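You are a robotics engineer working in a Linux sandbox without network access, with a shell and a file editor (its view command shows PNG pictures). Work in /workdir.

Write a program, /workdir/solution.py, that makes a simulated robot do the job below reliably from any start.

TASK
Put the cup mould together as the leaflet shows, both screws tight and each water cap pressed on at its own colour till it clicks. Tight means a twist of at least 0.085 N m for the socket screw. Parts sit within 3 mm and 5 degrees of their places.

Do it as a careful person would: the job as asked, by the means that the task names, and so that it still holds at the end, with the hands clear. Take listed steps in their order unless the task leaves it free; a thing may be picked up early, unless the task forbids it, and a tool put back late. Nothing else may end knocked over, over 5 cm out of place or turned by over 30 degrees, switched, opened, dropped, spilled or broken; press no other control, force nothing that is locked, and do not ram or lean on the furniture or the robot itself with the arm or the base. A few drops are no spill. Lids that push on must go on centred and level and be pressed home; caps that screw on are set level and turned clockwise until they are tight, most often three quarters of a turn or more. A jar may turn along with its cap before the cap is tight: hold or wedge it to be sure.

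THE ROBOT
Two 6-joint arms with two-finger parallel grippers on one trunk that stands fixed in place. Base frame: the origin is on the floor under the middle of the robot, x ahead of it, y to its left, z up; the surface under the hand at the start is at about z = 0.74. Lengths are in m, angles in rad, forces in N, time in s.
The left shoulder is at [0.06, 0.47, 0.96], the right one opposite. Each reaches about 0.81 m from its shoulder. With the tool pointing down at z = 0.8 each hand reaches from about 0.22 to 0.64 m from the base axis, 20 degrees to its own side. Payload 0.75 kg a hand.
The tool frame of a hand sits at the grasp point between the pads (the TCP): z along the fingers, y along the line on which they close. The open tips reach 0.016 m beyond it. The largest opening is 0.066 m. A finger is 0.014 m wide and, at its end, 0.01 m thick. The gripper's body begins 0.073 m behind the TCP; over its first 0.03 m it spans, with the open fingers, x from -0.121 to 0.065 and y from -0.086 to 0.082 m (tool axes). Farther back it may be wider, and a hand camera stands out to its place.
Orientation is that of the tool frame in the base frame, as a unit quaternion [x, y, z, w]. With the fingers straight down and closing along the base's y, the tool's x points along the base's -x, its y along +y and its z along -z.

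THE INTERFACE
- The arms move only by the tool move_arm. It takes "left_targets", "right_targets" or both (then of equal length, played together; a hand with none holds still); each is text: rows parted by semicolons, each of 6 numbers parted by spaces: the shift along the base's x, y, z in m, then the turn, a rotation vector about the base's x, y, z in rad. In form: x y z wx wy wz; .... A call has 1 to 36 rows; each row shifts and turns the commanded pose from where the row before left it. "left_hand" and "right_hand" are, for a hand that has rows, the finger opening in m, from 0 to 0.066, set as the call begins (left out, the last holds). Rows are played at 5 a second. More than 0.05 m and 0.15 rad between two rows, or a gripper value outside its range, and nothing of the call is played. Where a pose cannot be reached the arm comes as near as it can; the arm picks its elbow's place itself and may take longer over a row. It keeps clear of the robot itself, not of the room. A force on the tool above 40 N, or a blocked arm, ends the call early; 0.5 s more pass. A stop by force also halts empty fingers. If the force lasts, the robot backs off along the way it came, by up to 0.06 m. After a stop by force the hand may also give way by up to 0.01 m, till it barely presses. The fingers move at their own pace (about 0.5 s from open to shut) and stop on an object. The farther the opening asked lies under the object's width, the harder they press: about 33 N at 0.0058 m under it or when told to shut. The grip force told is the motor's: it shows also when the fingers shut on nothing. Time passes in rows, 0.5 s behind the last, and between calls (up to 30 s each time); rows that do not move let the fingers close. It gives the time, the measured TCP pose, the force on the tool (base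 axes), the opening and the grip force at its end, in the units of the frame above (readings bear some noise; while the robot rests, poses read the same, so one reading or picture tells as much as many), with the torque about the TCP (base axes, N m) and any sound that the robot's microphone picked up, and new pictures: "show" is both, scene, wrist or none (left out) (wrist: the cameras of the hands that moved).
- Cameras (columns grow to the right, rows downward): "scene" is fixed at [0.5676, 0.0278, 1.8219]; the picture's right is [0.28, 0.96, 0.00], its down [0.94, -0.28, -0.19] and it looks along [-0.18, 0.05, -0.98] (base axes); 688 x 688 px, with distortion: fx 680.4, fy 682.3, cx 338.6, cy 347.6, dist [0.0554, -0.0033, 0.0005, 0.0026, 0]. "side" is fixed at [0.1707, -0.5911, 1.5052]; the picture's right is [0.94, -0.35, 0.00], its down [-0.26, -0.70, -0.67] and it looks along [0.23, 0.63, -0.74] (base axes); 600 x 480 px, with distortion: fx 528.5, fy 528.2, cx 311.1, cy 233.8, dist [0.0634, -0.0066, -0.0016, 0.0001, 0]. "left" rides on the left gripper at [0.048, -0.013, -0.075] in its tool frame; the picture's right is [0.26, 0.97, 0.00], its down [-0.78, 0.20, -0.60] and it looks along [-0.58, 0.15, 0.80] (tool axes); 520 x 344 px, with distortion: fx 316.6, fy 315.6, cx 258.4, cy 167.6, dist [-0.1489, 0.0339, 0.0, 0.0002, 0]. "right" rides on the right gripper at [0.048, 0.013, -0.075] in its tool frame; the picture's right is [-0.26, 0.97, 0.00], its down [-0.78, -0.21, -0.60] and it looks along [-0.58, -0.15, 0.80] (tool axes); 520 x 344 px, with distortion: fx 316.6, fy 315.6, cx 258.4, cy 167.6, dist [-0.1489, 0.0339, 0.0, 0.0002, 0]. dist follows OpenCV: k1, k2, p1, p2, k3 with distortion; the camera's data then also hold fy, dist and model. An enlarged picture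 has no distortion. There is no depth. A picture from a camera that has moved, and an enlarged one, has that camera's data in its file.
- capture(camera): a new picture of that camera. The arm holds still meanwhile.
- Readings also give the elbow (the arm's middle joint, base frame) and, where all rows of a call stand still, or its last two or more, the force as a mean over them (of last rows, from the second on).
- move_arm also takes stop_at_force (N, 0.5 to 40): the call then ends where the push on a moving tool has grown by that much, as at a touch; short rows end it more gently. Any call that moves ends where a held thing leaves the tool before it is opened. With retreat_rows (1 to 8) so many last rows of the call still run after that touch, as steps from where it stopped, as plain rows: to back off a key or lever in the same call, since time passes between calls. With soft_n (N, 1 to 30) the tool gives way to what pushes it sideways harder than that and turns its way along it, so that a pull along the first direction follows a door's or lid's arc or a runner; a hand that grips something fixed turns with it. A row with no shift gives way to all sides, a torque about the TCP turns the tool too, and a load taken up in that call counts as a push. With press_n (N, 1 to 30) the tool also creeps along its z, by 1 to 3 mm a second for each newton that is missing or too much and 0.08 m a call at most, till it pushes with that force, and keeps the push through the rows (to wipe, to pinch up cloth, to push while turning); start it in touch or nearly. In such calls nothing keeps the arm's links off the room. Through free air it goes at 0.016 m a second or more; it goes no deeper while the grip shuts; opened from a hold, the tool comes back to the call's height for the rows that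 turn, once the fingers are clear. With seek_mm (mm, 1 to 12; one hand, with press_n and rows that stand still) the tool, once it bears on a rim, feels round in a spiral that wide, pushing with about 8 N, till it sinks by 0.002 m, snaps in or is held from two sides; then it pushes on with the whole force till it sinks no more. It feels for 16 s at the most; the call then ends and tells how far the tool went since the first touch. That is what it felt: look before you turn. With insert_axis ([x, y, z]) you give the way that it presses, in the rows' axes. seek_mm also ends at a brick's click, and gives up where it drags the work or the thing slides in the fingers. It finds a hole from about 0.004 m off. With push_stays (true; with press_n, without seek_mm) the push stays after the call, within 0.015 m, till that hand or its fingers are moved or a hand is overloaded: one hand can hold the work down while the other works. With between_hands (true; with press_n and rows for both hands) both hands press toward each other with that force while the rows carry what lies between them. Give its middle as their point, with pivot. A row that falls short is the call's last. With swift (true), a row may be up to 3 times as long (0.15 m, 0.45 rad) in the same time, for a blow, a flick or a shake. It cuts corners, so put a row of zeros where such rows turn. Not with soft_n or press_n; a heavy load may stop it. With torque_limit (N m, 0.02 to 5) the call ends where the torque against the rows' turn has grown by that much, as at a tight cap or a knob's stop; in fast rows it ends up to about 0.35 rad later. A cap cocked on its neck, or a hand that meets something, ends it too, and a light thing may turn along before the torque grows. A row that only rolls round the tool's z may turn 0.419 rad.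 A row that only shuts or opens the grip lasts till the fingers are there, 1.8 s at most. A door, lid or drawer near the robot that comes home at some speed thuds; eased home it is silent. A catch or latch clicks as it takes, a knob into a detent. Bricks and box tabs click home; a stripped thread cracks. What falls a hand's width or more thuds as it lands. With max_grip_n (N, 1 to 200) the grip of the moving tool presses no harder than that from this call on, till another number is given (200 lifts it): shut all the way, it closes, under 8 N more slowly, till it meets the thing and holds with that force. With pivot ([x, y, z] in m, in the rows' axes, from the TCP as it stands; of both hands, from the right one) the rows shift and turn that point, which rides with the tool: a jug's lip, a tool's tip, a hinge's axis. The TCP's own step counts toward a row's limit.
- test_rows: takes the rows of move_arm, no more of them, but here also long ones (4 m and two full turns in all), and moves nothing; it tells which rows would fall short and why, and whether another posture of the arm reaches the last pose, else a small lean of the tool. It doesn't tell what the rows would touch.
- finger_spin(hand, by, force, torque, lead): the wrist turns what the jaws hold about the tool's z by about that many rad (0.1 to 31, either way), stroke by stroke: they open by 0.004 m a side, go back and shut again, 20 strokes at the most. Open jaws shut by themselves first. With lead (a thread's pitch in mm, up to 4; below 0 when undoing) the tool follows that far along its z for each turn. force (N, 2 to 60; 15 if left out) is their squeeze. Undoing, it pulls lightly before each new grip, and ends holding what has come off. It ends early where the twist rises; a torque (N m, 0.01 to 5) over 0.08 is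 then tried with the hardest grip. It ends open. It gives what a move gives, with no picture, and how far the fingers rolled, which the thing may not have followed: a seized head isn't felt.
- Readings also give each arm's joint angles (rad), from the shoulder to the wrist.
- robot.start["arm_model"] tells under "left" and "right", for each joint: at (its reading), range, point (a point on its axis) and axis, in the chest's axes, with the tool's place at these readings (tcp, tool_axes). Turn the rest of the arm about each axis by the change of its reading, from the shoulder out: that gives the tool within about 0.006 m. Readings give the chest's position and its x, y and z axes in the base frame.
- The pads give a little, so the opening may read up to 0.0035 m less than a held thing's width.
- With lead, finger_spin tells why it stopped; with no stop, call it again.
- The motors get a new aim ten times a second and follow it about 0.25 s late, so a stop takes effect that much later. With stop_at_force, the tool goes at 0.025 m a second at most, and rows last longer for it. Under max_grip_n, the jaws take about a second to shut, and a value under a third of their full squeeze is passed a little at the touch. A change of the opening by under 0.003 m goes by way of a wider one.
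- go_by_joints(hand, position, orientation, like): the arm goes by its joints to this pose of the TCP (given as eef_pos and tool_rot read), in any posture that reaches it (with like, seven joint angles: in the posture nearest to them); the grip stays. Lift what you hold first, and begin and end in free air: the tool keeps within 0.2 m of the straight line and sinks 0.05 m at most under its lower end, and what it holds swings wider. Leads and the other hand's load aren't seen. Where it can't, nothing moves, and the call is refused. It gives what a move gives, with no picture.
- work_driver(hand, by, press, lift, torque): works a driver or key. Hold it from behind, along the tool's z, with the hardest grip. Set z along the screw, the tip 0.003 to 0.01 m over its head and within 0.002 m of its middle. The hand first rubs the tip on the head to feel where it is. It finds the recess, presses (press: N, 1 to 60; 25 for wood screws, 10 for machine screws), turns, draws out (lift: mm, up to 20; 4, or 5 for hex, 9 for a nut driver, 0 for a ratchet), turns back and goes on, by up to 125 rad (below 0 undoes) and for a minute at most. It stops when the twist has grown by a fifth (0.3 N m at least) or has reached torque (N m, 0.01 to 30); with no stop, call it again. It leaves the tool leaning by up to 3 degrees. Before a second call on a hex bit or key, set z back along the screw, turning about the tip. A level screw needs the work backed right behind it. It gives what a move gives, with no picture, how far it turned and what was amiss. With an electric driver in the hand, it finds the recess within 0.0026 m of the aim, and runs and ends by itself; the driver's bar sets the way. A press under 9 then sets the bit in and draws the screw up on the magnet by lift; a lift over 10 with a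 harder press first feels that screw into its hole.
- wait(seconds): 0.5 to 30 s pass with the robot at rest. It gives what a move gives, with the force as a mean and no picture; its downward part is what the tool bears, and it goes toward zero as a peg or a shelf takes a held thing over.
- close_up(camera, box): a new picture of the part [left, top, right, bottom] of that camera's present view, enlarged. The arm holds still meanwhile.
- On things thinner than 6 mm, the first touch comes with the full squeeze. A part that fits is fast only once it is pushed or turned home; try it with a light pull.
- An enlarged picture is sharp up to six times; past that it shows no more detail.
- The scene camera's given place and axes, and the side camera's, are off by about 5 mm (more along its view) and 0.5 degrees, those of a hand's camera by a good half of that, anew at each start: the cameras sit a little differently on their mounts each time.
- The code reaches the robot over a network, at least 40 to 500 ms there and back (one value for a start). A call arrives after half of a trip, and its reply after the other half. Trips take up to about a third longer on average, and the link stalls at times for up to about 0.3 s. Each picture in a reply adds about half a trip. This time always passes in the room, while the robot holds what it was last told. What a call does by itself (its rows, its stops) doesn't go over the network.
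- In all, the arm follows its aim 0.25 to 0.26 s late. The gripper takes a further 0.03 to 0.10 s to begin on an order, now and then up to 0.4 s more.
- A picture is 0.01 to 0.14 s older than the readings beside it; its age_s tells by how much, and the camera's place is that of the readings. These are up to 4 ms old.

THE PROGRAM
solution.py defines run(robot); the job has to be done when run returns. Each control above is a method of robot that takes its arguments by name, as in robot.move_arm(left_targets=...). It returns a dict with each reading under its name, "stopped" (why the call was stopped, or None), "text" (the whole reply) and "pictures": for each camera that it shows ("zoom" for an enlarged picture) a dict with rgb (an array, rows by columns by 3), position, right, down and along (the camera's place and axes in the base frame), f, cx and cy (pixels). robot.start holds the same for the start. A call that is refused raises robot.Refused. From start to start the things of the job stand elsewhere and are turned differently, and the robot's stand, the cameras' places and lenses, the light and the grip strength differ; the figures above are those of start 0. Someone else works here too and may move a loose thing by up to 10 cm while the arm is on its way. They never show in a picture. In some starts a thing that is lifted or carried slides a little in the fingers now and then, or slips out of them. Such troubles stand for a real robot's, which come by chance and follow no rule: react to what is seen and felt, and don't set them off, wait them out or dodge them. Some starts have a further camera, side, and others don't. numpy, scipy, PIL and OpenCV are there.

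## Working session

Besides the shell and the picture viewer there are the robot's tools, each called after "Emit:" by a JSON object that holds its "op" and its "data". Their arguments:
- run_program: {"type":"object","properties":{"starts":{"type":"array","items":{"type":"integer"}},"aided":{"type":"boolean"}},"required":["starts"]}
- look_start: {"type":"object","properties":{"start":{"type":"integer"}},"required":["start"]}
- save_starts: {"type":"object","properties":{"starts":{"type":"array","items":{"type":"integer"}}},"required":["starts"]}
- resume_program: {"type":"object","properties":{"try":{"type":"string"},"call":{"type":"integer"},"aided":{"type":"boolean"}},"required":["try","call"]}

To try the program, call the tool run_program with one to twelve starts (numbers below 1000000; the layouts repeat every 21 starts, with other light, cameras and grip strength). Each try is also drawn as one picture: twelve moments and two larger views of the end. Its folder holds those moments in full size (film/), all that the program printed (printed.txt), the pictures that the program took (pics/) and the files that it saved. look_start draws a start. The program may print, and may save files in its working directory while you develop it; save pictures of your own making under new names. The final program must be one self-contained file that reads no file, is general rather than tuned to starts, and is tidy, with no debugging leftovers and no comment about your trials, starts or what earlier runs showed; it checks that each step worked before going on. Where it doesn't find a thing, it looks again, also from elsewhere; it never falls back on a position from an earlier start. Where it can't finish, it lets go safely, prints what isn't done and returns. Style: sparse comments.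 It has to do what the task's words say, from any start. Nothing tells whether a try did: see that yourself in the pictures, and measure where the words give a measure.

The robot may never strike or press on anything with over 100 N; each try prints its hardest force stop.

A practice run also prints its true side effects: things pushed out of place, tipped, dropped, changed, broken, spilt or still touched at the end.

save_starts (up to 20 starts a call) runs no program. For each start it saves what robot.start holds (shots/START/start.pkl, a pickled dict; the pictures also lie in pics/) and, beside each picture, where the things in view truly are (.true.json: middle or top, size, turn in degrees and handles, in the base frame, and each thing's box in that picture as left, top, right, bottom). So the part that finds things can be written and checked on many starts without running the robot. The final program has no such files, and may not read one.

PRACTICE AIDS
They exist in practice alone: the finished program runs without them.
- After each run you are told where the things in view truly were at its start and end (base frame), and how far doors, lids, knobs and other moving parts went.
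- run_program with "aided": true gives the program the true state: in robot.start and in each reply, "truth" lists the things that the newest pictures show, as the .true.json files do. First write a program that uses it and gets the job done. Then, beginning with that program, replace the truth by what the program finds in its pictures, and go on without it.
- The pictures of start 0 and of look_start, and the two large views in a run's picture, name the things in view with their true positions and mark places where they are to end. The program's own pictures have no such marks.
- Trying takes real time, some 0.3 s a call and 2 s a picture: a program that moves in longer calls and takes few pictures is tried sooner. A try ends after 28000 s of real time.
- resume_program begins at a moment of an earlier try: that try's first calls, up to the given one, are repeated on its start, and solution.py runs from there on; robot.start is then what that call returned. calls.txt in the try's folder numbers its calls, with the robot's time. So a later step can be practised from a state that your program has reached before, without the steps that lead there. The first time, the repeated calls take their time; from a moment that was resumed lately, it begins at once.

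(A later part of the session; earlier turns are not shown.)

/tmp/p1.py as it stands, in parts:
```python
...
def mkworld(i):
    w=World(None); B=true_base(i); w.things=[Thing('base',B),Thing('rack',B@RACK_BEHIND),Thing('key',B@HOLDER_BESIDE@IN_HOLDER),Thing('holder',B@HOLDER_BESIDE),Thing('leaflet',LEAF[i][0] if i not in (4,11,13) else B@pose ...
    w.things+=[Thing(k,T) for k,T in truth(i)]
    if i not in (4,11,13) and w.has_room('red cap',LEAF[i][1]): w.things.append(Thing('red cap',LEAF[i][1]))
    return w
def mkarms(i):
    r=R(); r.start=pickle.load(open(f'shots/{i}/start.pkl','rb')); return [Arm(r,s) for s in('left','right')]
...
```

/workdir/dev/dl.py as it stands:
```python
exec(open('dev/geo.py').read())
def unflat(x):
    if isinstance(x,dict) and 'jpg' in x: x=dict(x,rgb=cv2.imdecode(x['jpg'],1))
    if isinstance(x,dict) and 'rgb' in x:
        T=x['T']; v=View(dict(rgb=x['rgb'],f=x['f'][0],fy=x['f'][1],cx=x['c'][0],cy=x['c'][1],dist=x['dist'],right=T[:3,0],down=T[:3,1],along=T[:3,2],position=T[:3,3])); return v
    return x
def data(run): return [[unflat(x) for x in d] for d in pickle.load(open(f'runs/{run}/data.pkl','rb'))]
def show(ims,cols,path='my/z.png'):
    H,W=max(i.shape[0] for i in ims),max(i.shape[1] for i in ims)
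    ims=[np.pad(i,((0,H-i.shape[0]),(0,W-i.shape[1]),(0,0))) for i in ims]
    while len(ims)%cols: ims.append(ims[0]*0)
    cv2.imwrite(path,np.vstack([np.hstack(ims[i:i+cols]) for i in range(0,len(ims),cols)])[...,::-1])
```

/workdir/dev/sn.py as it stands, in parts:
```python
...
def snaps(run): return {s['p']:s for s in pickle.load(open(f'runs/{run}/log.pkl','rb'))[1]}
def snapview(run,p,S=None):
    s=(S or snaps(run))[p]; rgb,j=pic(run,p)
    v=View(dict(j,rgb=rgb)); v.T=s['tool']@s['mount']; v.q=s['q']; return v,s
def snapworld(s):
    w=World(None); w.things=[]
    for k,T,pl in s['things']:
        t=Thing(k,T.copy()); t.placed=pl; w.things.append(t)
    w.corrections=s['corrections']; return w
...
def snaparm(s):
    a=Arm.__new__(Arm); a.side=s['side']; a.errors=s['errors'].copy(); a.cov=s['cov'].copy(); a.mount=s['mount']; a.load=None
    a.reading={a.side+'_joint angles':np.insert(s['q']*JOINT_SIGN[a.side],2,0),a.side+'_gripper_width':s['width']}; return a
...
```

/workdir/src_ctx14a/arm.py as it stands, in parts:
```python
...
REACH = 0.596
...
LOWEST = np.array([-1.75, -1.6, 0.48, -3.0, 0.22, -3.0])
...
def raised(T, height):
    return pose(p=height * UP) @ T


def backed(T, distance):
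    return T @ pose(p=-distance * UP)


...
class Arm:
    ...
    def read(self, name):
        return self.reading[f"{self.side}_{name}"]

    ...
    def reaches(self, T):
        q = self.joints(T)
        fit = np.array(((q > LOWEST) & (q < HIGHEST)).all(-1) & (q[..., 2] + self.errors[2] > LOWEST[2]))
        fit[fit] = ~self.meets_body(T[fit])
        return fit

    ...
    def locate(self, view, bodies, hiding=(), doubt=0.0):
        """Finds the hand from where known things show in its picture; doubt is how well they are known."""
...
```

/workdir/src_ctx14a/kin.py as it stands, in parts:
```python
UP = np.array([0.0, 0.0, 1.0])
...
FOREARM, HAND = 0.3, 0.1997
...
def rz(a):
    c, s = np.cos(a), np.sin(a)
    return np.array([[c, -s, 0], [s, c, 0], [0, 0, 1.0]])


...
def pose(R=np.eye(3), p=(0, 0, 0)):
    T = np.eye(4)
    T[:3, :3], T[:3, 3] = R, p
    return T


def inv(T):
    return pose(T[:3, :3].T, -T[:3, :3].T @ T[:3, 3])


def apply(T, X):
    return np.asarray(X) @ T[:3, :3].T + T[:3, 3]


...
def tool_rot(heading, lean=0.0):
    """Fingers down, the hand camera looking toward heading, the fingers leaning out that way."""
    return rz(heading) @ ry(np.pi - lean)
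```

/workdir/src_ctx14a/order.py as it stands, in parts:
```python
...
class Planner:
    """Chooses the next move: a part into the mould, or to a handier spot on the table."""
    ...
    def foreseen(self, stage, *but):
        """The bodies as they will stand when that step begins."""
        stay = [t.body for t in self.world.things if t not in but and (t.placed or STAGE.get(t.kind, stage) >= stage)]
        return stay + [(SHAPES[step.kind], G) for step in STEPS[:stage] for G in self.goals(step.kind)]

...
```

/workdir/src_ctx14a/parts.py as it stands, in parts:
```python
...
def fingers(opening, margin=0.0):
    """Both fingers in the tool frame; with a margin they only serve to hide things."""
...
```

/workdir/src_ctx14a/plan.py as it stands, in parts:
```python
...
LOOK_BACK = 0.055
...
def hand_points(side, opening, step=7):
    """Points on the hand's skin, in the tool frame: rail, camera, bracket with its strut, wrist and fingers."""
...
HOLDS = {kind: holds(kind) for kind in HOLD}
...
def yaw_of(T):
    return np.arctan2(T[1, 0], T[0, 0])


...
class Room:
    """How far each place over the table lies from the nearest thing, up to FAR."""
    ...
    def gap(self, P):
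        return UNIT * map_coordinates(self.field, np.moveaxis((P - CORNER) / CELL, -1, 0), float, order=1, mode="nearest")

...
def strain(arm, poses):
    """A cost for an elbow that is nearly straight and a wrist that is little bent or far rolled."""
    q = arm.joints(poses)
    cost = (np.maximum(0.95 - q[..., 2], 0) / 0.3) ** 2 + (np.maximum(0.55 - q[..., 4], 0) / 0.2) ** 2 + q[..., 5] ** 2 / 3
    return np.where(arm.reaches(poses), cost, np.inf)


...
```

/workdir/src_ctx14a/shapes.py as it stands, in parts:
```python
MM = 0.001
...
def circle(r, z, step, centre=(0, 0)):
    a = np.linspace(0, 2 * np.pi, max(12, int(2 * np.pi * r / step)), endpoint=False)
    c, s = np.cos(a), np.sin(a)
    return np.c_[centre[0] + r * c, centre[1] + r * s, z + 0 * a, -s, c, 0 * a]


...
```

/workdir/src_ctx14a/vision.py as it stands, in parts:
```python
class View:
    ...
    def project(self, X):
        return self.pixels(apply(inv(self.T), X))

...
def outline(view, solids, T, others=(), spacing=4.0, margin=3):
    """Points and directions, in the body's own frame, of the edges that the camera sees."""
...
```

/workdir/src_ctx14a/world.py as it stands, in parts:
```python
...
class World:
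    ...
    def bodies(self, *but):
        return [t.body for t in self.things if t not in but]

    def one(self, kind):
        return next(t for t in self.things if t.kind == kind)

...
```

View /workdir/my/z.png

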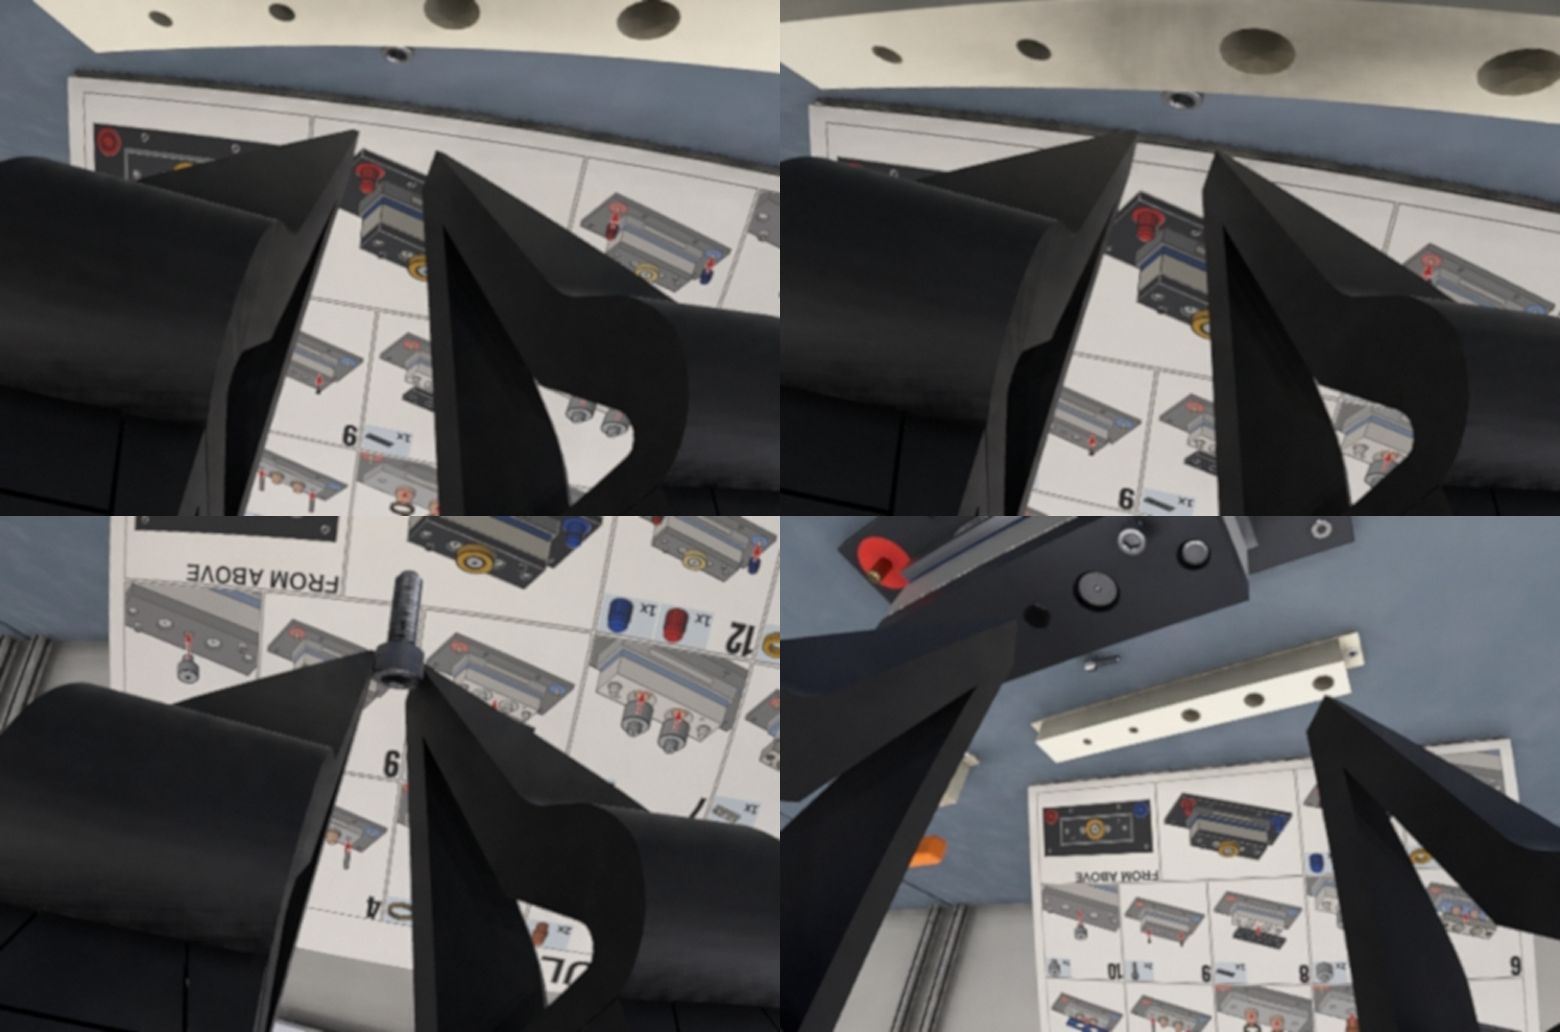

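```bash
cd /workdir; export OMP_NUM_THREADS=1 OPENBLAS_NUM_THREADS=1; cat > dev/t3.py <<'E'
exec(open('dev/sn.py').read()); exec(open('dev/p1.py').read().split("if __name__")[0].split('\n',1)[1])
run='029_start60'; S=snaps(run); ps=sorted(S)
for p,lean,turn in ((119,29,-1.04),(145,22,-0.78),(154,22,-0.84)):
    w=snapworld(S[p]); w.red_side=1
    t=min([t for t in w.things if t.kind=='screw' and not t.placed],key=lambda t:abs(t.T[1,3]-0.094))
    print(p,t.T[:3,3],yaw_of(t.T),(inv(w.one('rack').T)@t.T)[:3,3]*1e3)
    for hold in HOLDS['screw']:
        if abs(np.degrees(hold.lean)-lean)<1:
            tool=t.T@pose(rz(turn))@hold.tool; L=hand_points('left',0.016,3); P=apply(tool,L); out=[]
            for u in w.things:
                if u is not t:
                    g=gap(P,[u.body]); 
                    if g.min()<0.012: out.append(f'{u.kind} {g.min()*1e3:.1f} at {(L[g.argmin()]*1e3).round()}')
            print('  ',round(hold.cost,1),(hold.tool[:3,3]*1e3).round(1),out)
E
timeout 200 python3 dev/t3.py; sed -n 520,528p runs/029_start60/log.txt | cut -c1-250;  sed -n 592,601p runs/029_start60/log.txt | cut -c1-250; cat dev/log.py | head -70
```

```text
119 [0.6081 0.0942 0.74  ] -9.570445144766037e-15 [ 37.2487 -28.0946   0.    ]
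   1.8 [-2.5  0.  33.8] ['rack 0.8 at [-3. 13. 11.]', 'runner 2.8 at [ 26. -57. -75.]', 'cavity 9.6 at [ 66. -25. -88.]', 'insert 6.7 at [ 22. -78. -75.]']
   2.8 [-4.5  0.  33.8] ['rack 1.5 at [-3. 13.  9.]', 'runner 2.8 at [ 26. -57. -75.]', 'cavity 8.7 at [ 66. -25. -88.]', 'insert 6.7 at [ 22. -78. -75.]']
   2.4 [-0.5  0.  33.8] ['rack -0.2 at [-3. 13. 11.]', 'runner 3.1 at [ 25. -60. -75.]', 'cavity 10.6 at [ 66. -25. -88.]', 'insert 6.7 at [ 22. -78. -75.]']
   4.9 [-6.   0.  33.8] ['rack 2.3 at [-3. 13.  9.]', 'runner 2.7 at [ 26. -55. -75.]', 'cavity 8.5 at [ 66. -25. -85.]', 'insert 6.7 at [ 22. -78. -75.]']
   4.1 [ 1.   0.  33.8] ['rack -0.6 at [-2. 12. 12.]', 'runner 3.1 at [ 25. -60. -75.]', 'cavity 11.1 at [ 66. -25. -91.]', 'insert 6.7 at [ 22. -78. -75.]']
   3.2 [-2.5  0.  36.3] ['rack 1.2 at [-2. 12. 12.]', 'runner 5.0 at [ 26. -55. -75.]', 'cavity 10.3 at [ 66. -25. -85.]', 'insert 8.9 at [ 23. -75. -75.]']
   3.4 [-0.5  0.  36.3] ['rack 0.5 at [-2. 12. 13.]', 'runner 5.3 at [ 26. -57. -75.]', 'cavity 11.2 at [ 66. -25. -88.]', 'insert 8.9 at [ 23. -75. -75.]']
   5.1 [ 1.   0.  36.3] ['rack -0.2 at [-2. 12. 13.]', 'runner 5.3 at [ 26. -57. -75.]', 'cavity 11.4 at [ 66. -25. -88.]', 'insert 8.9 at [ 23. -75. -75.]']
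145 [0.6086 0.0938 0.74  ] -3.5651493393882796e-16 [ 37.707  -27.5692  -0.    ]
   1.2 [-0.9  0.  33.6] ['rack 0.6 at [-3. 13.  9.]', 'runner 0.7 at [ 66. -25. -80.]', 'cavity 7.5 at [ 66. -25. -74.]']
   2.1 [-2.9  0.  33.6] ['rack 1.7 at [-3. 14.  8.]', 'runner -0.7 at [ 66. -25. -80.]', 'cavity 7.5 at [ 66. -25. -74.]']
   1.9 [ 1.1  0.  33.6] ['rack -0.5 at [-3. 13. 11.]', 'runner 1.4 at [ 66. -25. -82.]', 'cavity 7.5 at [ 66. -25. -74.]']
   4.0 [-4.4  0.  33.6] ['rack 2.6 at [-4. 14.  7.]', 'runner -1.4 at [ 66. -25. -80.]', 'cavity 7.5 at [ 66. -25. -74.]']
   3.6 [ 2.6  0.  33.6] ['rack -1.3 at [-2. 12. 12.]', 'runner 2.5 at [ 66. -25. -82.]', 'cavity 7.5 at [ 66. -25. -74.]']
   2.5 [-0.9  0.  36.1] ['rack 1.2 at [-2. 12. 12.]', 'runner 1.1 at [ 66. -25. -80.]', 'cavity 10.0 at [ 66. -25. -74.]']
   2.9 [ 1.1  0.  36.1] ['rack 0.0 at [-2. 12. 12.]', 'runner 2.1 at [ 66. -25. -80.]', 'cavity 10.0 at [ 66. -25. -74.]']
   4.4 [ 2.6  0.  36.1] ['rack -1.0 at [-2. 12. 13.]', 'runner 3.2 at [ 66. -25. -80.]', 'cavity 10.0 at [ 66. -25. -74.]']
154 [0.6082 0.0937 0.74  ] 0.05999999999999148 [ 37.7696 -27.9462  -0.    ]
   1.2 [-0.9  0.  33.6] ['rack 1.0 at [-3. 13.  9.]', 'runner 0.3 at [ 66. -25. -80.]', 'cavity 7.5 at [ 66. -25. -74.]']
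   2.1 [-2.9  0.  33.6] ['rack 2.1 at [-3. 14.  8.]', 'runner -1.1 at [ 66. -25. -80.]', 'cavity 7.5 at [ 66. -25. -74.]']
   1.9 [ 1.1  0.  33.6] ['rack -0.1 at [-3. 13. 11.]', 'runner 1.2 at [ 66. -25. -82.]', 'cavity 7.5 at [ 66. -25. -74.]']
   4.0 [-4.4  0.  33.6] ['rack 2.8 at [-4. 14.  7.]', 'runner -1.4 at [ 66. -25. -77.]', 'cavity 7.5 at [ 66. -25. -74.]']
   3.6 [ 2.6  0.  33.6] ['rack -1.2 at [-3. 13. 11.]', 'runner 2.1 at [ 66. -25. -82.]', 'cavity 7.5 at [ 66. -25. -74.]']
   2.5 [-0.9  0.  36.1] ['rack 1.3 at [-3. 13. 11.]', 'runner 1.1 at [ 66. -25. -77.]', 'cavity 10.0 at [ 66. -25. -74.]']
   2.9 [ 1.1  0.  36.1] ['rack 0.2 at [-2. 12. 12.]', 'runner 1.8 at [ 66. -25. -80.]', 'cavity 10.0 at [ 66. -25. -74.]']
   4.4 [ 2.6  0.  36.1] ['rack -0.6 at [-2. 12. 13.]', 'runner 2.8 at [ 66. -25. -80.]', 'cavity 10.0 at [ 66. -25. -74.]']
[434 p117 869s 783r 101c] screw left 29.0 [(np.float64(12.7), np.float64(-1.04), 0.016, 0.055, 0.036, 0.0), (np.float64(1.5), np.float64(0.92), 0.024, 0.055, 0.025, 0.0)] [0.6081 0.0934 0.74  ] [0.5163 0.0741 0.81  ] True
[436 p118 876s 787r 101c]    locate 340 0.85 [ 0.3 -1.1  0.4 -0.9 -2.   0.6] 3.6
[436 p118 876s 787r 101c]    seen screw 0.63 [ 0.   0.9 -0. ]
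[438 p119 879s 790r 102c]    locate 270 0.82 [-0.4 -0.6 -0.1 -0.1  0.2  1.3] 3.6
[438 p119 879s 790r 102c]    seen screw 0.6 [ 0.8 -0.6 -0. ]
[438 p119 879s 790r 102c]    room 0.7 2.0 [-1.3  0.3 -0.5]
[452 p119 901s 800r 102c]       TEXT stopped in row 3 (left hand): the force on the tool passed its limit at 51 N (the readings are from after the stop); the commanded pose is now the measured one
[452 p119 901s 800r 102c] TROUBLE the left arm was stopped: stopped in row 3 (left hand): the force on the tool passed its limit at 51 N (the readings are from after the stop); the commanded pose is now the measured one
[456 p120 911s 806r 102c]    locate 796 0.89 [ 0.6 -0.   0.8  1.1  1.9 -1.2] 3.6
[524 p143 1055s 954r 122c] screw left 22.0 [(np.float64(12.6), np.float64(-0.78), 0.016, 0.055, 0.036, 0.0), (np.float64(1.5), np.float64(0.92), 0.024, 0.055, 0.025, 0.0)] [0.6083 0.0942 0.74  ] [0.5163 0.0741 0.81  ] True
[526 p144 1059s 957r 123c]    locate 245 0.87 [-0.  -0.3 -0.3 -0.8  2.   1.6] 3.6
[526 p144 1059s 957r 123c]    seen screw 0.67 [ 0.3 -0.4 -0. ]
[528 p145 1062s 959r 123c]    locate 209 0.78 [-0.2 -0.3  0.4 -0.4  0.4  2.8] 3.6
[528 p145 1062s 959r 123c]    seen screw 0.68 [-0.1  0.1 -0. ]
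[528 p145 1062s 960r 123c]    room 1.2 1.2 [0. 0. 0.]
[542 p145 1081s 970r 123c] NOTE not settled [ -0.4   0.5   1.9 -16.1 -21.    8.5]
[560 p145 1107s 987r 124c]       TEXT stopped in row 4 (left hand): the force on the tool passed its limit at 40 N (the readings are from after the stop); the commanded pose is now the measured one
[560 p145 1107s 987r 124c] TROUBLE the left arm was stopped: stopped in row 4 (left hand): the force on the tool passed its limit at 40 N (the readings are from after the stop); the commanded pose is now the measured one
[564 p146 1115s 994r 124c]    locate 788 0.82 [ 1.3 -0.6  1.3  3.4  4.3 -0.8] 3.6


import pickle, time, traceback
np.set_printoptions(precision=4, suppress=True, linewidth=200)
LOG, SNAPS, NOTES, WORLD, DATA = [], [], [], [], []
def dump():
    pickle.dump((LOG, SNAPS), open('log.pkl', 'wb'))
    pickle.dump(DATA, open('data.pkl', 'wb'))
def keep(*d):
    if len(DATA) < 170:
        DATA.append([dict(jpg=cv2.imencode('.jpg', x.rgb, [cv2.IMWRITE_JPEG_QUALITY, 93])[1], T=x.T, f=x.f, c=x.c, dist=x.dist) if isinstance(x, View) else x for x in d])
CALLS = [0, 0.0, time.time(), 0]
LOGFILE = []
def log(*a):
    head = f"[{CALLS[0]} p{CALLS[3]} {CALLS[1]:.0f}s {time.time() - CALLS[2]:.0f}r {time.process_time():.0f}c]"
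    print(head, *a, flush=True, file=LOGFILE[0] if LOGFILE else None)
    if str(a[0]).startswith(("TROUBLE", "NOTE")):
        NOTES.append(head + " " + " ".join(map(str, a))[:110])
def snapshot(arm):
    w = WORLD[0]
    SNAPS.append(dict(p=CALLS[3], side=arm.side, q=arm.q, errors=arm.errors.copy(), cov=arm.cov.copy(), mount=arm.mount, width=arm.width,
                      load=w.things.index(arm.load) if arm.load in w.things else None, grip=arm.grip, tool=arm.tool(),
                      things=[(t.kind, t.T.copy(), t.placed) for t in w.things], corrections=dict(w.corrections)))
TRUTH = {}
def tell_truth(kind):
    for x in TRUTH.get("last", []):
        if {"collar": "locating", "ring": "stripper ring", "red cap": "red water", "blue cap": "blue water"}.get(kind, kind) in x["name"]:
            log("      TRUE", {k: v for k, v in x.items() if k not in ("box", "handles")})
class Late(Exception): pass
class Counted:
    def __init__(s, robot):
        s.robot, s.start, s.Refused = robot, robot.start, robot.Refused
        s.seen = {}
    def __getattr__(s, name):
        def f(**k):
            CALLS[0] += 1
            if time.time() - CALLS[2] > 4200: raise Late()
            r = getattr(s.robot, name)(**k)
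            if r.get("truth"): TRUTH["last"] = r["truth"]
            CALLS[1] = r.get("t", CALLS[1])
            CALLS[3] += bool(r.get("pictures"))
            if name not in ("capture", "close_up"):
                odd = [l for l in r["text"].split("\n") if not l.startswith(("t:", "left_", "right_", "chest", "stops so far")) and "joints allow" not in l]
                if odd: log("      TEXT", " | ".join(odd)[:300])
            for x in r.get("truth") or []:
                if "screw" in x["name"] and x["foot_top_z"][0] > 0.8:
                    key = tuple(np.round(x["centre"][:2], 2)); val = (x["foot_top_z"], x.get("yaw"))
                    if s.seen.get(key) != val and x["foot_top_z"][0] < 0.815: s.seen[key] = val; log("      TRUTH", x["centre"], x["foot_top_z"], x.get("yaw"))
            return r
        return f
```

```bash
cd /workdir; export OMP_NUM_THREADS=1 OPENBLAS_NUM_THREADS=1; grep -n "^def " dev/geo.py dev/dl.py src/vision.py src/find.py; cat src/find.py | sed -n 1,120p
```

```text
dev/geo.py:4:def fitgen(view,solids,T,basis,others=(),reaches=(12,8,5,3,2,2,2)):
dev/geo.py:14:def coarse(view,solids,T,R=60,others=()):
dev/geo.py:26:def shift_plane(view,T,duv):
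dev/geo.py:29:def draw(view,items,scale=1,crop=None,others=()):
dev/geo.py:38:def dimfit(build,p0,obs,prior=1.0,reaches=(10,8,6,5,4,3,3,2,2),verbose=True):
dev/geo.py:74:def toolT(r,side): return pose(Rotation.from_quat(r[side+'_tool_rot']).as_matrix(),r[side+'_eef_pos'])
dev/geo.py:76:def truth(i):
dev/geo.py:88:def true_base(i):
dev/geo.py:90:def compare(w,i):
dev/dl.py:2:def unflat(x):
dev/dl.py:7:def data(run): return [[unflat(x) for x in d] for d in pickle.load(open(f'runs/{run}/data.pkl','rb'))]
dev/dl.py:8:def show(ims,cols,path='my/z.png'):
src/vision.py:61:def ridge_maps(img, slack):
src/vision.py:74:def direction_bins(n):
src/vision.py:78:def hidden(X, eye, bodies):
src/vision.py:93:def outline(view, solids, T, others=(), spacing=4.0, margin=3):
src/vision.py:105:def pixels_and_normals(view, E, T):
src/vision.py:113:def nearest_edges(view, uv, n, reach):
src/vision.py:133:def shift_scores(view, E, T, shifts, slack):
src/vision.py:147:def grid(*axes):
src/vision.py:153:def motion(x, pivot):
src/vision.py:158:def small_motion(D, point):
src/vision.py:162:def scene_outline(view, bodies, fixed, spacing):
src/vision.py:171:def align(view, bodies, fixed, pivot, spread, reaches=(6, 4, 3, 2, 2), start=np.zeros(6), spacing=3.0):
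src/find.py:7:def plan_view(view, height, step):
src/find.py:13:def best_places(maps, x, y, points, channels, count):
src/find.py:33:def flat_search(view, solid, count):
src/find.py:42:def table_colour(view, hiding=()):
src/find.py:49:def tint(view, uv):
src/find.py:55:def find_handle(view):
src/find.py:66:def find_leaflet(view, base):
src/find.py:84:def clearest(views, point):
src/find.py:92:def pixel_size(view, point):
src/find.py:96:def match(view, solids, T, others):
src/find.py:107:def cell_search(view, solids, T, half):
src/find.py:116:def slide(view, solids, T, others, reach=5, rise=1e-6):
src/find.py:123:def pinpoint(view, bodies, others, pivot, doubt):
src/find.py:139:def bearings(view, solids, T, others, P):
src/find.py:150:def cross_bearing(looks, solids, T):
src/find.py:164:def track(looks, solids, T):
src/find.py:178:def socket_heading(view, screw, others):
src/find.py:190:def distances(view, bodies):
src/find.py:202:def on_table(view, uv):
src/find.py:207:def novelty(view, thing, others):


AREA = np.array([(0.2, -0.66), (0.84, 0.68)])
X, Y = np.eye(3)[:2]


def plan_view(view, height, step):
    """Where a grid of points at this height over the table lies in the picture, and the grid's x and y."""
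    x, y = (np.arange(a, b, step) for a, b in AREA.T)
    return view.project(np.stack([*np.meshgrid(x, y), np.full((len(y), len(x)), TABLE + height)], -1)), x, y


def best_places(maps, x, y, points, channels, count):
    """Slides and turns a flat pattern over the maps; channels(yaw) tells which map each of its points reads."""
    step = x[1] - x[0]
    pad = int(np.abs(points[:, :2]).max() * 1.5 / step)
    maps = np.pad(maps, ((0, 0), (pad, pad), (pad, pad)))
    best, yaw = np.zeros((2, len(y), len(x)), np.float32)
    for a in np.radians(np.arange(-90, 90, 3)):
        score = np.zeros_like(best)
        for (i, j, _), k in zip(np.round(points @ rz(a).T / step).astype(int) + pad, channels(a)):
            score += maps[k, j:j + len(y), i:i + len(x)]
        yaw[score > best] = a
        best = np.maximum(best, score)
    out = []
    for _ in range(count):
        j, i = np.unravel_index(best.argmax(), best.shape)
        out.append(pose(rz(yaw[j, i]), (x[i], y[j], TABLE)))
        cv2.circle(best, (int(i), int(j)), int(0.025 / step), 0, -1)
    return out


def flat_search(view, solid, count):
    """Likely poses, but for half a turn, of a flat-topped body on the table."""
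    uv, x, y = plan_view(view, solid.hi[2], 0.002)
    E = np.vstack(solid.curves(UP, 0.006))
    E = E[E[:, 2] > solid.hi[2] - 1e-6]
    maps = ridge_maps(view.sample(uv), 2) * view.within(uv)
    return best_places(maps, x, y, E[:, :3], lambda a: direction_bins(E[:, 3:] @ rz(a + np.pi / 2).T), count)


def table_colour(view, hiding=()):
    points = grid((X, 0.2, 0.01), (Y, 0.6, 0.01)) + (0.47, 0, TABLE)
    uv = view.project(points)
    seen = view.within(uv) & ~hidden(points, view.T[:3, 3], hiding)
    return np.median(view.sample(uv[None], view.rgb)[0, seen] if seen.any() else view.rgb.reshape(-1, 3), 0) + 1.0


def tint(view, uv):
    """How much warmer (red over blue) and redder (red over green) than the table the picture is there."""
    r, g, b = np.moveaxis((view.sample(uv, view.rgb) + 1.0) / view.white, -1, 0)
    return (r - b) / (r + b), (r - g) / (r + g)


def find_handle(view):
    handle = SHAPES["key"][0]
    uv, x, y = plan_view(view, handle.hi[2] - 0.004, 0.002)
    warm, red = tint(view, uv)
    orange = (warm > 0.3) & (warm > 1.3 * red) & (red > 0.1) & view.within(uv)
    inside = grid((X, 0.037, 0.004), (Y, 0.005, 0.005))
    around = np.vstack([grid((X, 0.037, 0.004)) + s * 0.018 * Y for s in (1, -1)])
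    maps = np.array([orange, -0.5 * orange], np.float32)
    return best_places(maps, x, y, np.vstack([inside, around]), lambda a: [0] * len(inside) + [1] * len(around), 1)[0]


def find_leaflet(view, base):
    """The sheet stands behind the mould, and is brighter than what lies around it."""
    sheet = SHAPES["leaflet"][0]
    E = np.vstack(sheet.curves(UP, 0.02))
    inward = np.cross(np.cross(*sheet.lines[:2, 1] - sheet.lines[:2, 0]), E[:, 3:])
    inward /= np.linalg.norm(inward, axis=1)[:, None]
    grey = np.log(view.rgb.mean(2, dtype=np.float32) + 10)
    shifts = grid((base[:3, 0], 0.16, 0.004), (base[:3, 1], 0.12, 0.004))
    best = (-np.inf, None)
    for a in np.radians(np.arange(-30, 31, 2)):
        T = base @ pose(rz(a), 0.27 * Y)
        inner, outer = (view.project((apply(T, E[:, :3] + k * inward) + shifts[:, None]).astype(np.float32))
                        for k in (0.003, -0.015))
        score = (np.minimum(view.sample(inner, grey) - view.sample(outer, grey), 0.4) * view.within(outer)).sum(1)
        best = max(best, (score.max(), pose(p=shifts[score.argmax()]) @ T), key=lambda b: b[0])
    return best[1]


def clearest(views, point):
    """The view in which the point lies farthest from the border."""
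    def room(view):
        uv = view.project(point)
        return min(*uv, *((view.w, view.h) - uv))
    return max(views, key=room)


def pixel_size(view, point):
    return np.linalg.norm(view.T[:3, 3] - point) / view.f[0]


def match(view, solids, T, others):
    """How well a body's edges show (0 to 1), how much of it is in sight, and its tint."""
    spacing = min(4.0, 0.003 / pixel_size(view, T[:3, 3]))
    E = outline(view, solids, T, others, spacing)
    if len(E) < 8:
        return 0.0, 0.0, (0.0, 0.0)
    sight = len(E) / len(outline(view, solids, T, (), spacing, -1e4))
    colour = [float(c.mean()) for c in tint(view, pixels_and_normals(view, E, T)[0][None])]
    return float(shift_scores(view, E, T, np.zeros((1, 3)), 2)[0]), sight, colour


def cell_search(view, solids, T, half):
    """The best place for the body within half of T on its plane, and its score."""
    size = pixel_size(view, T[:3, 3])
    E = outline(view, solids, T, (), max(4.0, np.linalg.norm(solids[0].hi - solids[0].lo) / size / 12), -1e4)
    shifts = grid((X, half + size, 3 * size), (Y, half + size, 3 * size))
    scores = shift_scores(view, E, T, shifts, 4)
    return scores.max(), pose(p=shifts[scores.argmax()]) @ T


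def slide(view, solids, T, others, reach=5, rise=1e-6):
    """The pose on its plane, give or take rise, in which the body fits the picture best."""
    turn = 1e-6 if isinstance(solids[0], Turned) and abs(T[2, 2]) > 0.9 else 0.06
    spread, middle = [0.004, 0.004, rise, 1e-6, 1e-6, turn], apply(T, (solids[0].lo + solids[0].hi) / 2)
    return align(view, [(solids, T)], others, middle, spread, (reach, 4, 3, 2, 2))[0] @ T
```

```bash
cd /workdir; export OMP_NUM_THREADS=1 OPENBLAS_NUM_THREADS=1; sed -n 29,37p dev/geo.py; cat > dev/t4.py <<'E'
exec(open('dev/sn.py').read())
run='029_start79'; S=snaps(run); ims=[]
for p in (145,146):
    v,s=snapview(run,p,S); w=snapworld(s); a=snaparm(s)
    t=[t for t in w.things if t.kind=='screw' and not t.placed][0]
    if p==145: a.locate(v,w.bodies(w.one('leaflet')),doubt=0.001); T=t.T
    else: T=s['tool']@s['grip']; print('head in tool',apply(s['grip'],0.021*UP)*1e3)
    uv=v.project(apply(T,0.015*UP)).astype(int); k=8
    im=cv2.resize(v.rgb[uv[1]-45:uv[1]+45,uv[0]-45:uv[0]+45],None,fx=k,fy=k,interpolation=cv2.INTER_CUBIC)
    im=(255*(im/255)**0.6).astype(np.uint8)
    for (so,U),c in (((t.solids,T),(0,255,0)),((fingers(s['width']),a.tool()),(255,0,0)),(w.one('rack').body,(0,0,255))):
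        if p==146: U=s['tool'] if c==(255,0,0) else U
        E=outline(v,so,U,(),1.0)
        for q in v.project(apply(U,E[:,:3])): cv2.circle(im,tuple(((q-uv+45+0.5)*k).astype(int)),1,c,-1)
    ims.append(im)
show(ims,2)
E
timeout 100 python3 dev/t4.py
```

```text
def draw(view,items,scale=1,crop=None,others=()):
    im=cv2.resize(view.rgb,None,fx=scale,fy=scale,interpolation=cv2.INTER_CUBIC)
    for k,(solids,T) in enumerate(items):
        E=outline(view,solids,T,[b for j,b in enumerate(items) if j!=k]+list(others),4/scale); uv=pixels_and_normals(view,E,T)[0]
        for u,v in (uv+.5)*scale-.5: cv2.circle(im,(int(u*16),int(v*16)),12,(0,255,0),-1,cv2.LINE_AA,4)
    if crop is not None:
        (u,v),h=crop; u,v=int(u*scale),int(v*scale); im=np.pad(im,((h,h),(h,h),(0,0)))[v:v+2*h,u:u+2*h]
    return im
NAME={'copper core':'core','brass stripper ring':'ring','guide pillar':'pillar','steel cavity insert':'insert','socket screw':'screw','sprue bush':'bush','wide locating ring':'collar','blue water cap':'blue cap','blue stripper plate':'stripper','thick cavity plate':'cavity','black runner plate':'runner'}
[0 p0 0s 0r 1c]    locate 220 0.92 [ 1.   0.4  0.5 -0.   0.  -2.3] 3.7Traceback (most recent call last):
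  File "/workdir/dev/t4.py", line 9, in <module>
    im=cv2.resize(v.rgb[uv[1]-45:uv[1]+45,uv[0]-45:uv[0]+45],None,fx=k,fy=k,interpolation=cv2.INTER_CUBIC)
cv2.error: OpenCV(4.12.0) /io/opencv/modules/imgproc/src/resize.cpp:4208: error: (-215:Assertion failed) !ssize.empty() in function 'resize'
```

View /workdir/my/z.png

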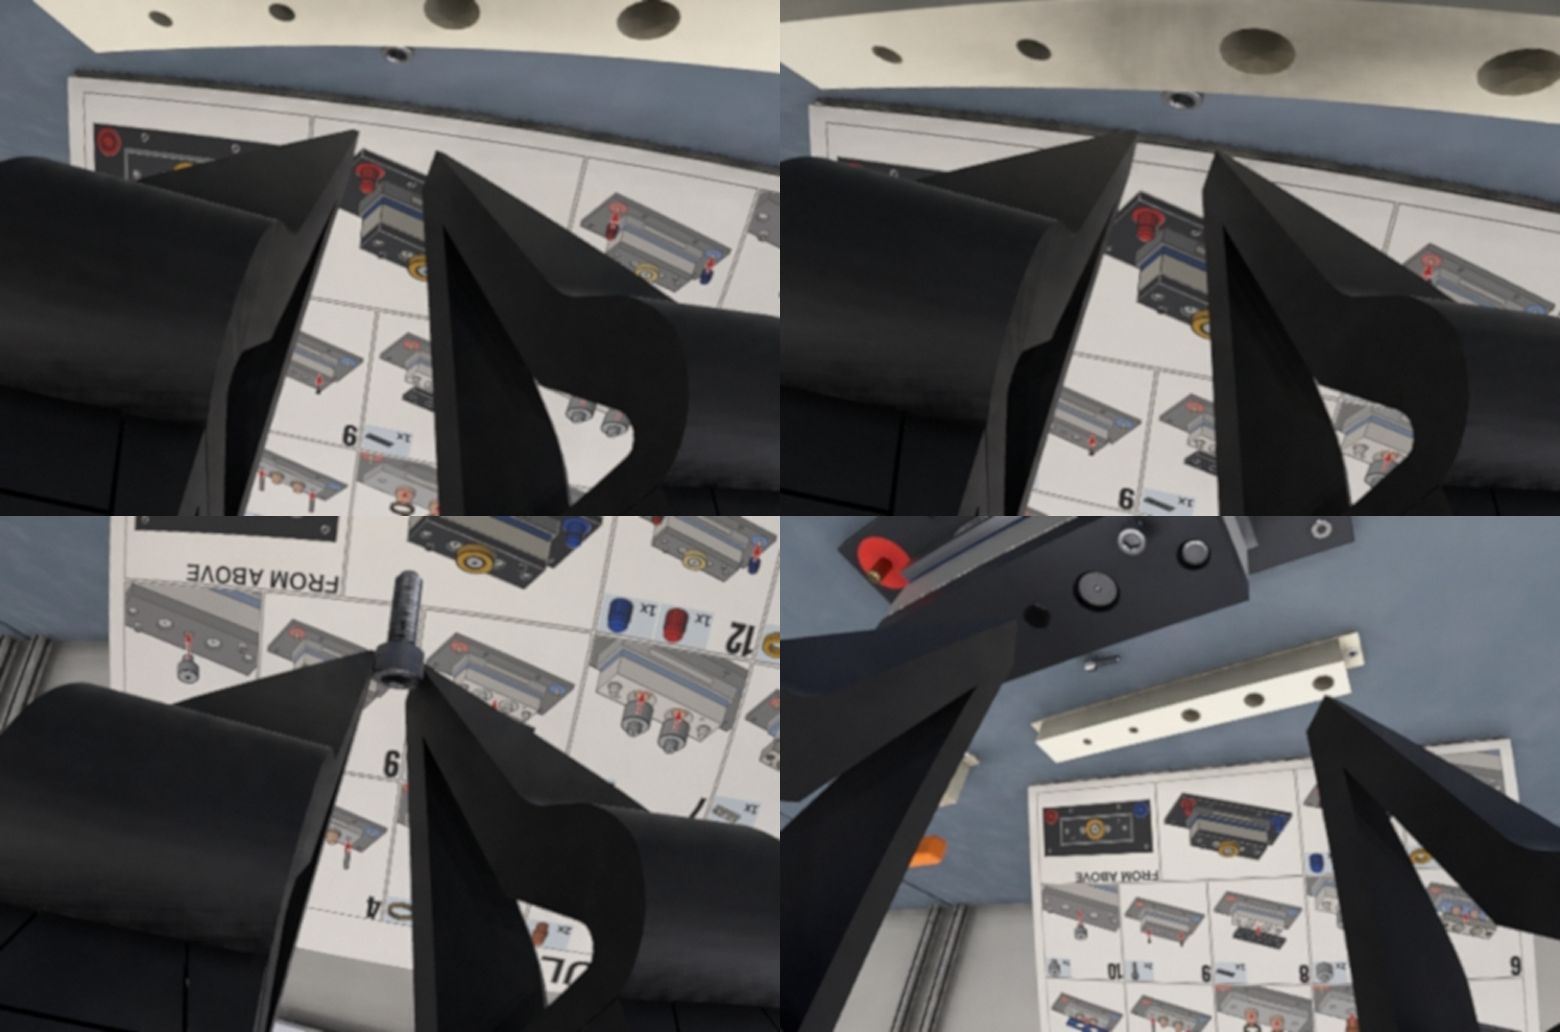

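```bash
cd /workdir; export OMP_NUM_THREADS=1 OPENBLAS_NUM_THREADS=1; sed -i 's/uv=v.project(apply(T,0.015\*UP)).astype(int); k=8/uv=np.maximum(v.project(apply(T,0.015*UP)).astype(int),45); k=7/' dev/t4.py; timeout 100 python3 dev/t4.py && echo ok
```

```text
[0 p0 0s 0r 1c]    locate 220 0.92 [ 1.   0.4  0.5 -0.   0.  -2.3] 3.7
head in tool [10.8967  0.      7.9486]
ok
```

View /workdir/my/z.png

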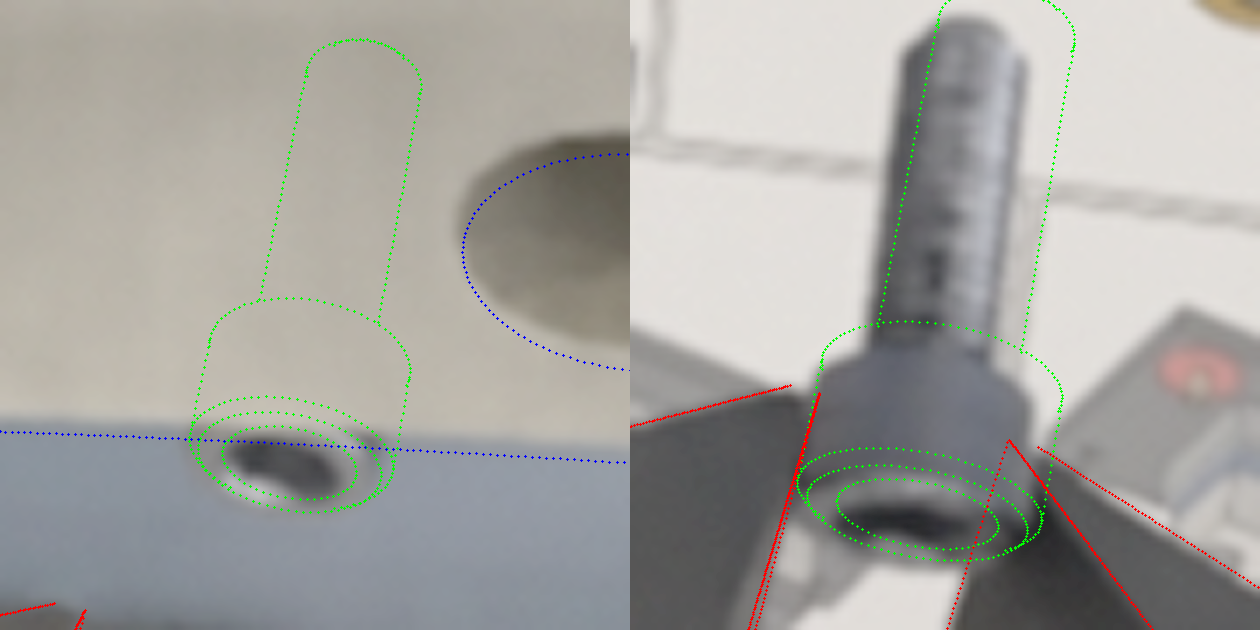

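```bash
cd /workdir; export OMP_NUM_THREADS=1 OPENBLAS_NUM_THREADS=1; cat > dev/t5.py <<'E'
exec(open('dev/p1.py').read().split("if __name__")[0])
w=mkworld(16); arms=mkarms(16); w.red_side=1; P=Planner(w,arms); t=max([t for t in w.things if t.kind=='screw'],key=lambda t:t.T[0,3]); print(t.T[:3,3], (inv(w.one('rack').T)@t.T)[:3,3])
rack=[w.one('rack').body]
def fpts(o):
    out=[]
    for s in (1,-1):
        for k in np.linspace(0,1,80):
            z=15.3-53.3*k
            for x,y in ((9.1+10.5*k,4.7*k),(9.1+10.5*k,1.3+23.4*k)): out.append((x,s*(o/2+y),z))
    return np.array(out)*MM
rooms={k:Room(P.foreseen(k,t)) for k in (0,3,7)}
for arm in arms:
  for lean in np.radians(np.arange(30,66,4)):
    row=[]
    for head in np.radians(np.arange(-45,46,7.5)):
        R=tool_rot(head,lean); T=pose(R,t.T[:3,3]+0.021*UP-R@(0.0098,0,0.011))
        if not arm.reaches(np.array([T,raised(T,0.025),backed(T,LOOK_BACK)])).all(): continue
        res=[]
        for o in (15,10):
            F=fpts(o); dz=np.arange(0.01,-0.012,-0.0002)
            g=np.array([gap(apply(raised(T,d),F),rack).min() for d in dz]); d=dz[np.argmax(g<0)] if (g<0).any() else dz[-1]
            res.append(round(2.5-d*1e3,1))
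        H=hand_points(arm.side,0.015); H=H[H[:,2]<-0.03]
        row.append(f'{np.degrees(head):.0f}:{res[0]}/{res[1]} s{strain(arm,T):.0f} {[int(r.gap(apply(T,H)).min()*1e3) for r in rooms.values()]}')
    if row: print(arm.side,round(np.degrees(lean)),' | '.join(row))
print(REACH,HAND,LOWEST)
E
timeout 300 python3 dev/t5.py
```

```text
[0.618 0.022 0.74 ] [0.008 0.021 0.   ]
left 42 -45:-2.7/-1.5 s1 [-2, 17, 14] | -38:-1.9/-1.1 s1 [0, 17, 15] | -30:-1.5/-0.5 s1 [3, 17, 16] | -22:-0.5/0.3 s1 [4, 17, 15]
left 46 -45:-2.7/-1.5 s1 [-2, 17, 9] | -38:-1.9/-1.1 s1 [0, 17, 9] | -30:-1.5/-0.7 s1 [0, 17, 11] | -22:-0.7/-0.1 s1 [4, 16, 13]
left 50 -22:-0.9/-0.3 s1 [4, 12, 7] | -15:-0.3/0.1 s1 [12, 12, 7]
left 54 -22:-1.1/-0.9 s2 [4, 8, 0] | -15:-0.7/-0.3 s1 [6, 6, 0]
left 58 -22:-1.3/-1.1 s2 [2, 2, -3] | -15:-0.9/-0.7 s1 [0, 0, -3]
left 62 -22:-1.7/-1.5 s2 [0, 0, -5] | -15:-1.3/-1.1 s1 [0, 0, -5]
0.596 0.1997 [-1.75 -1.6   0.48 -3.    0.22 -3.  ]
```

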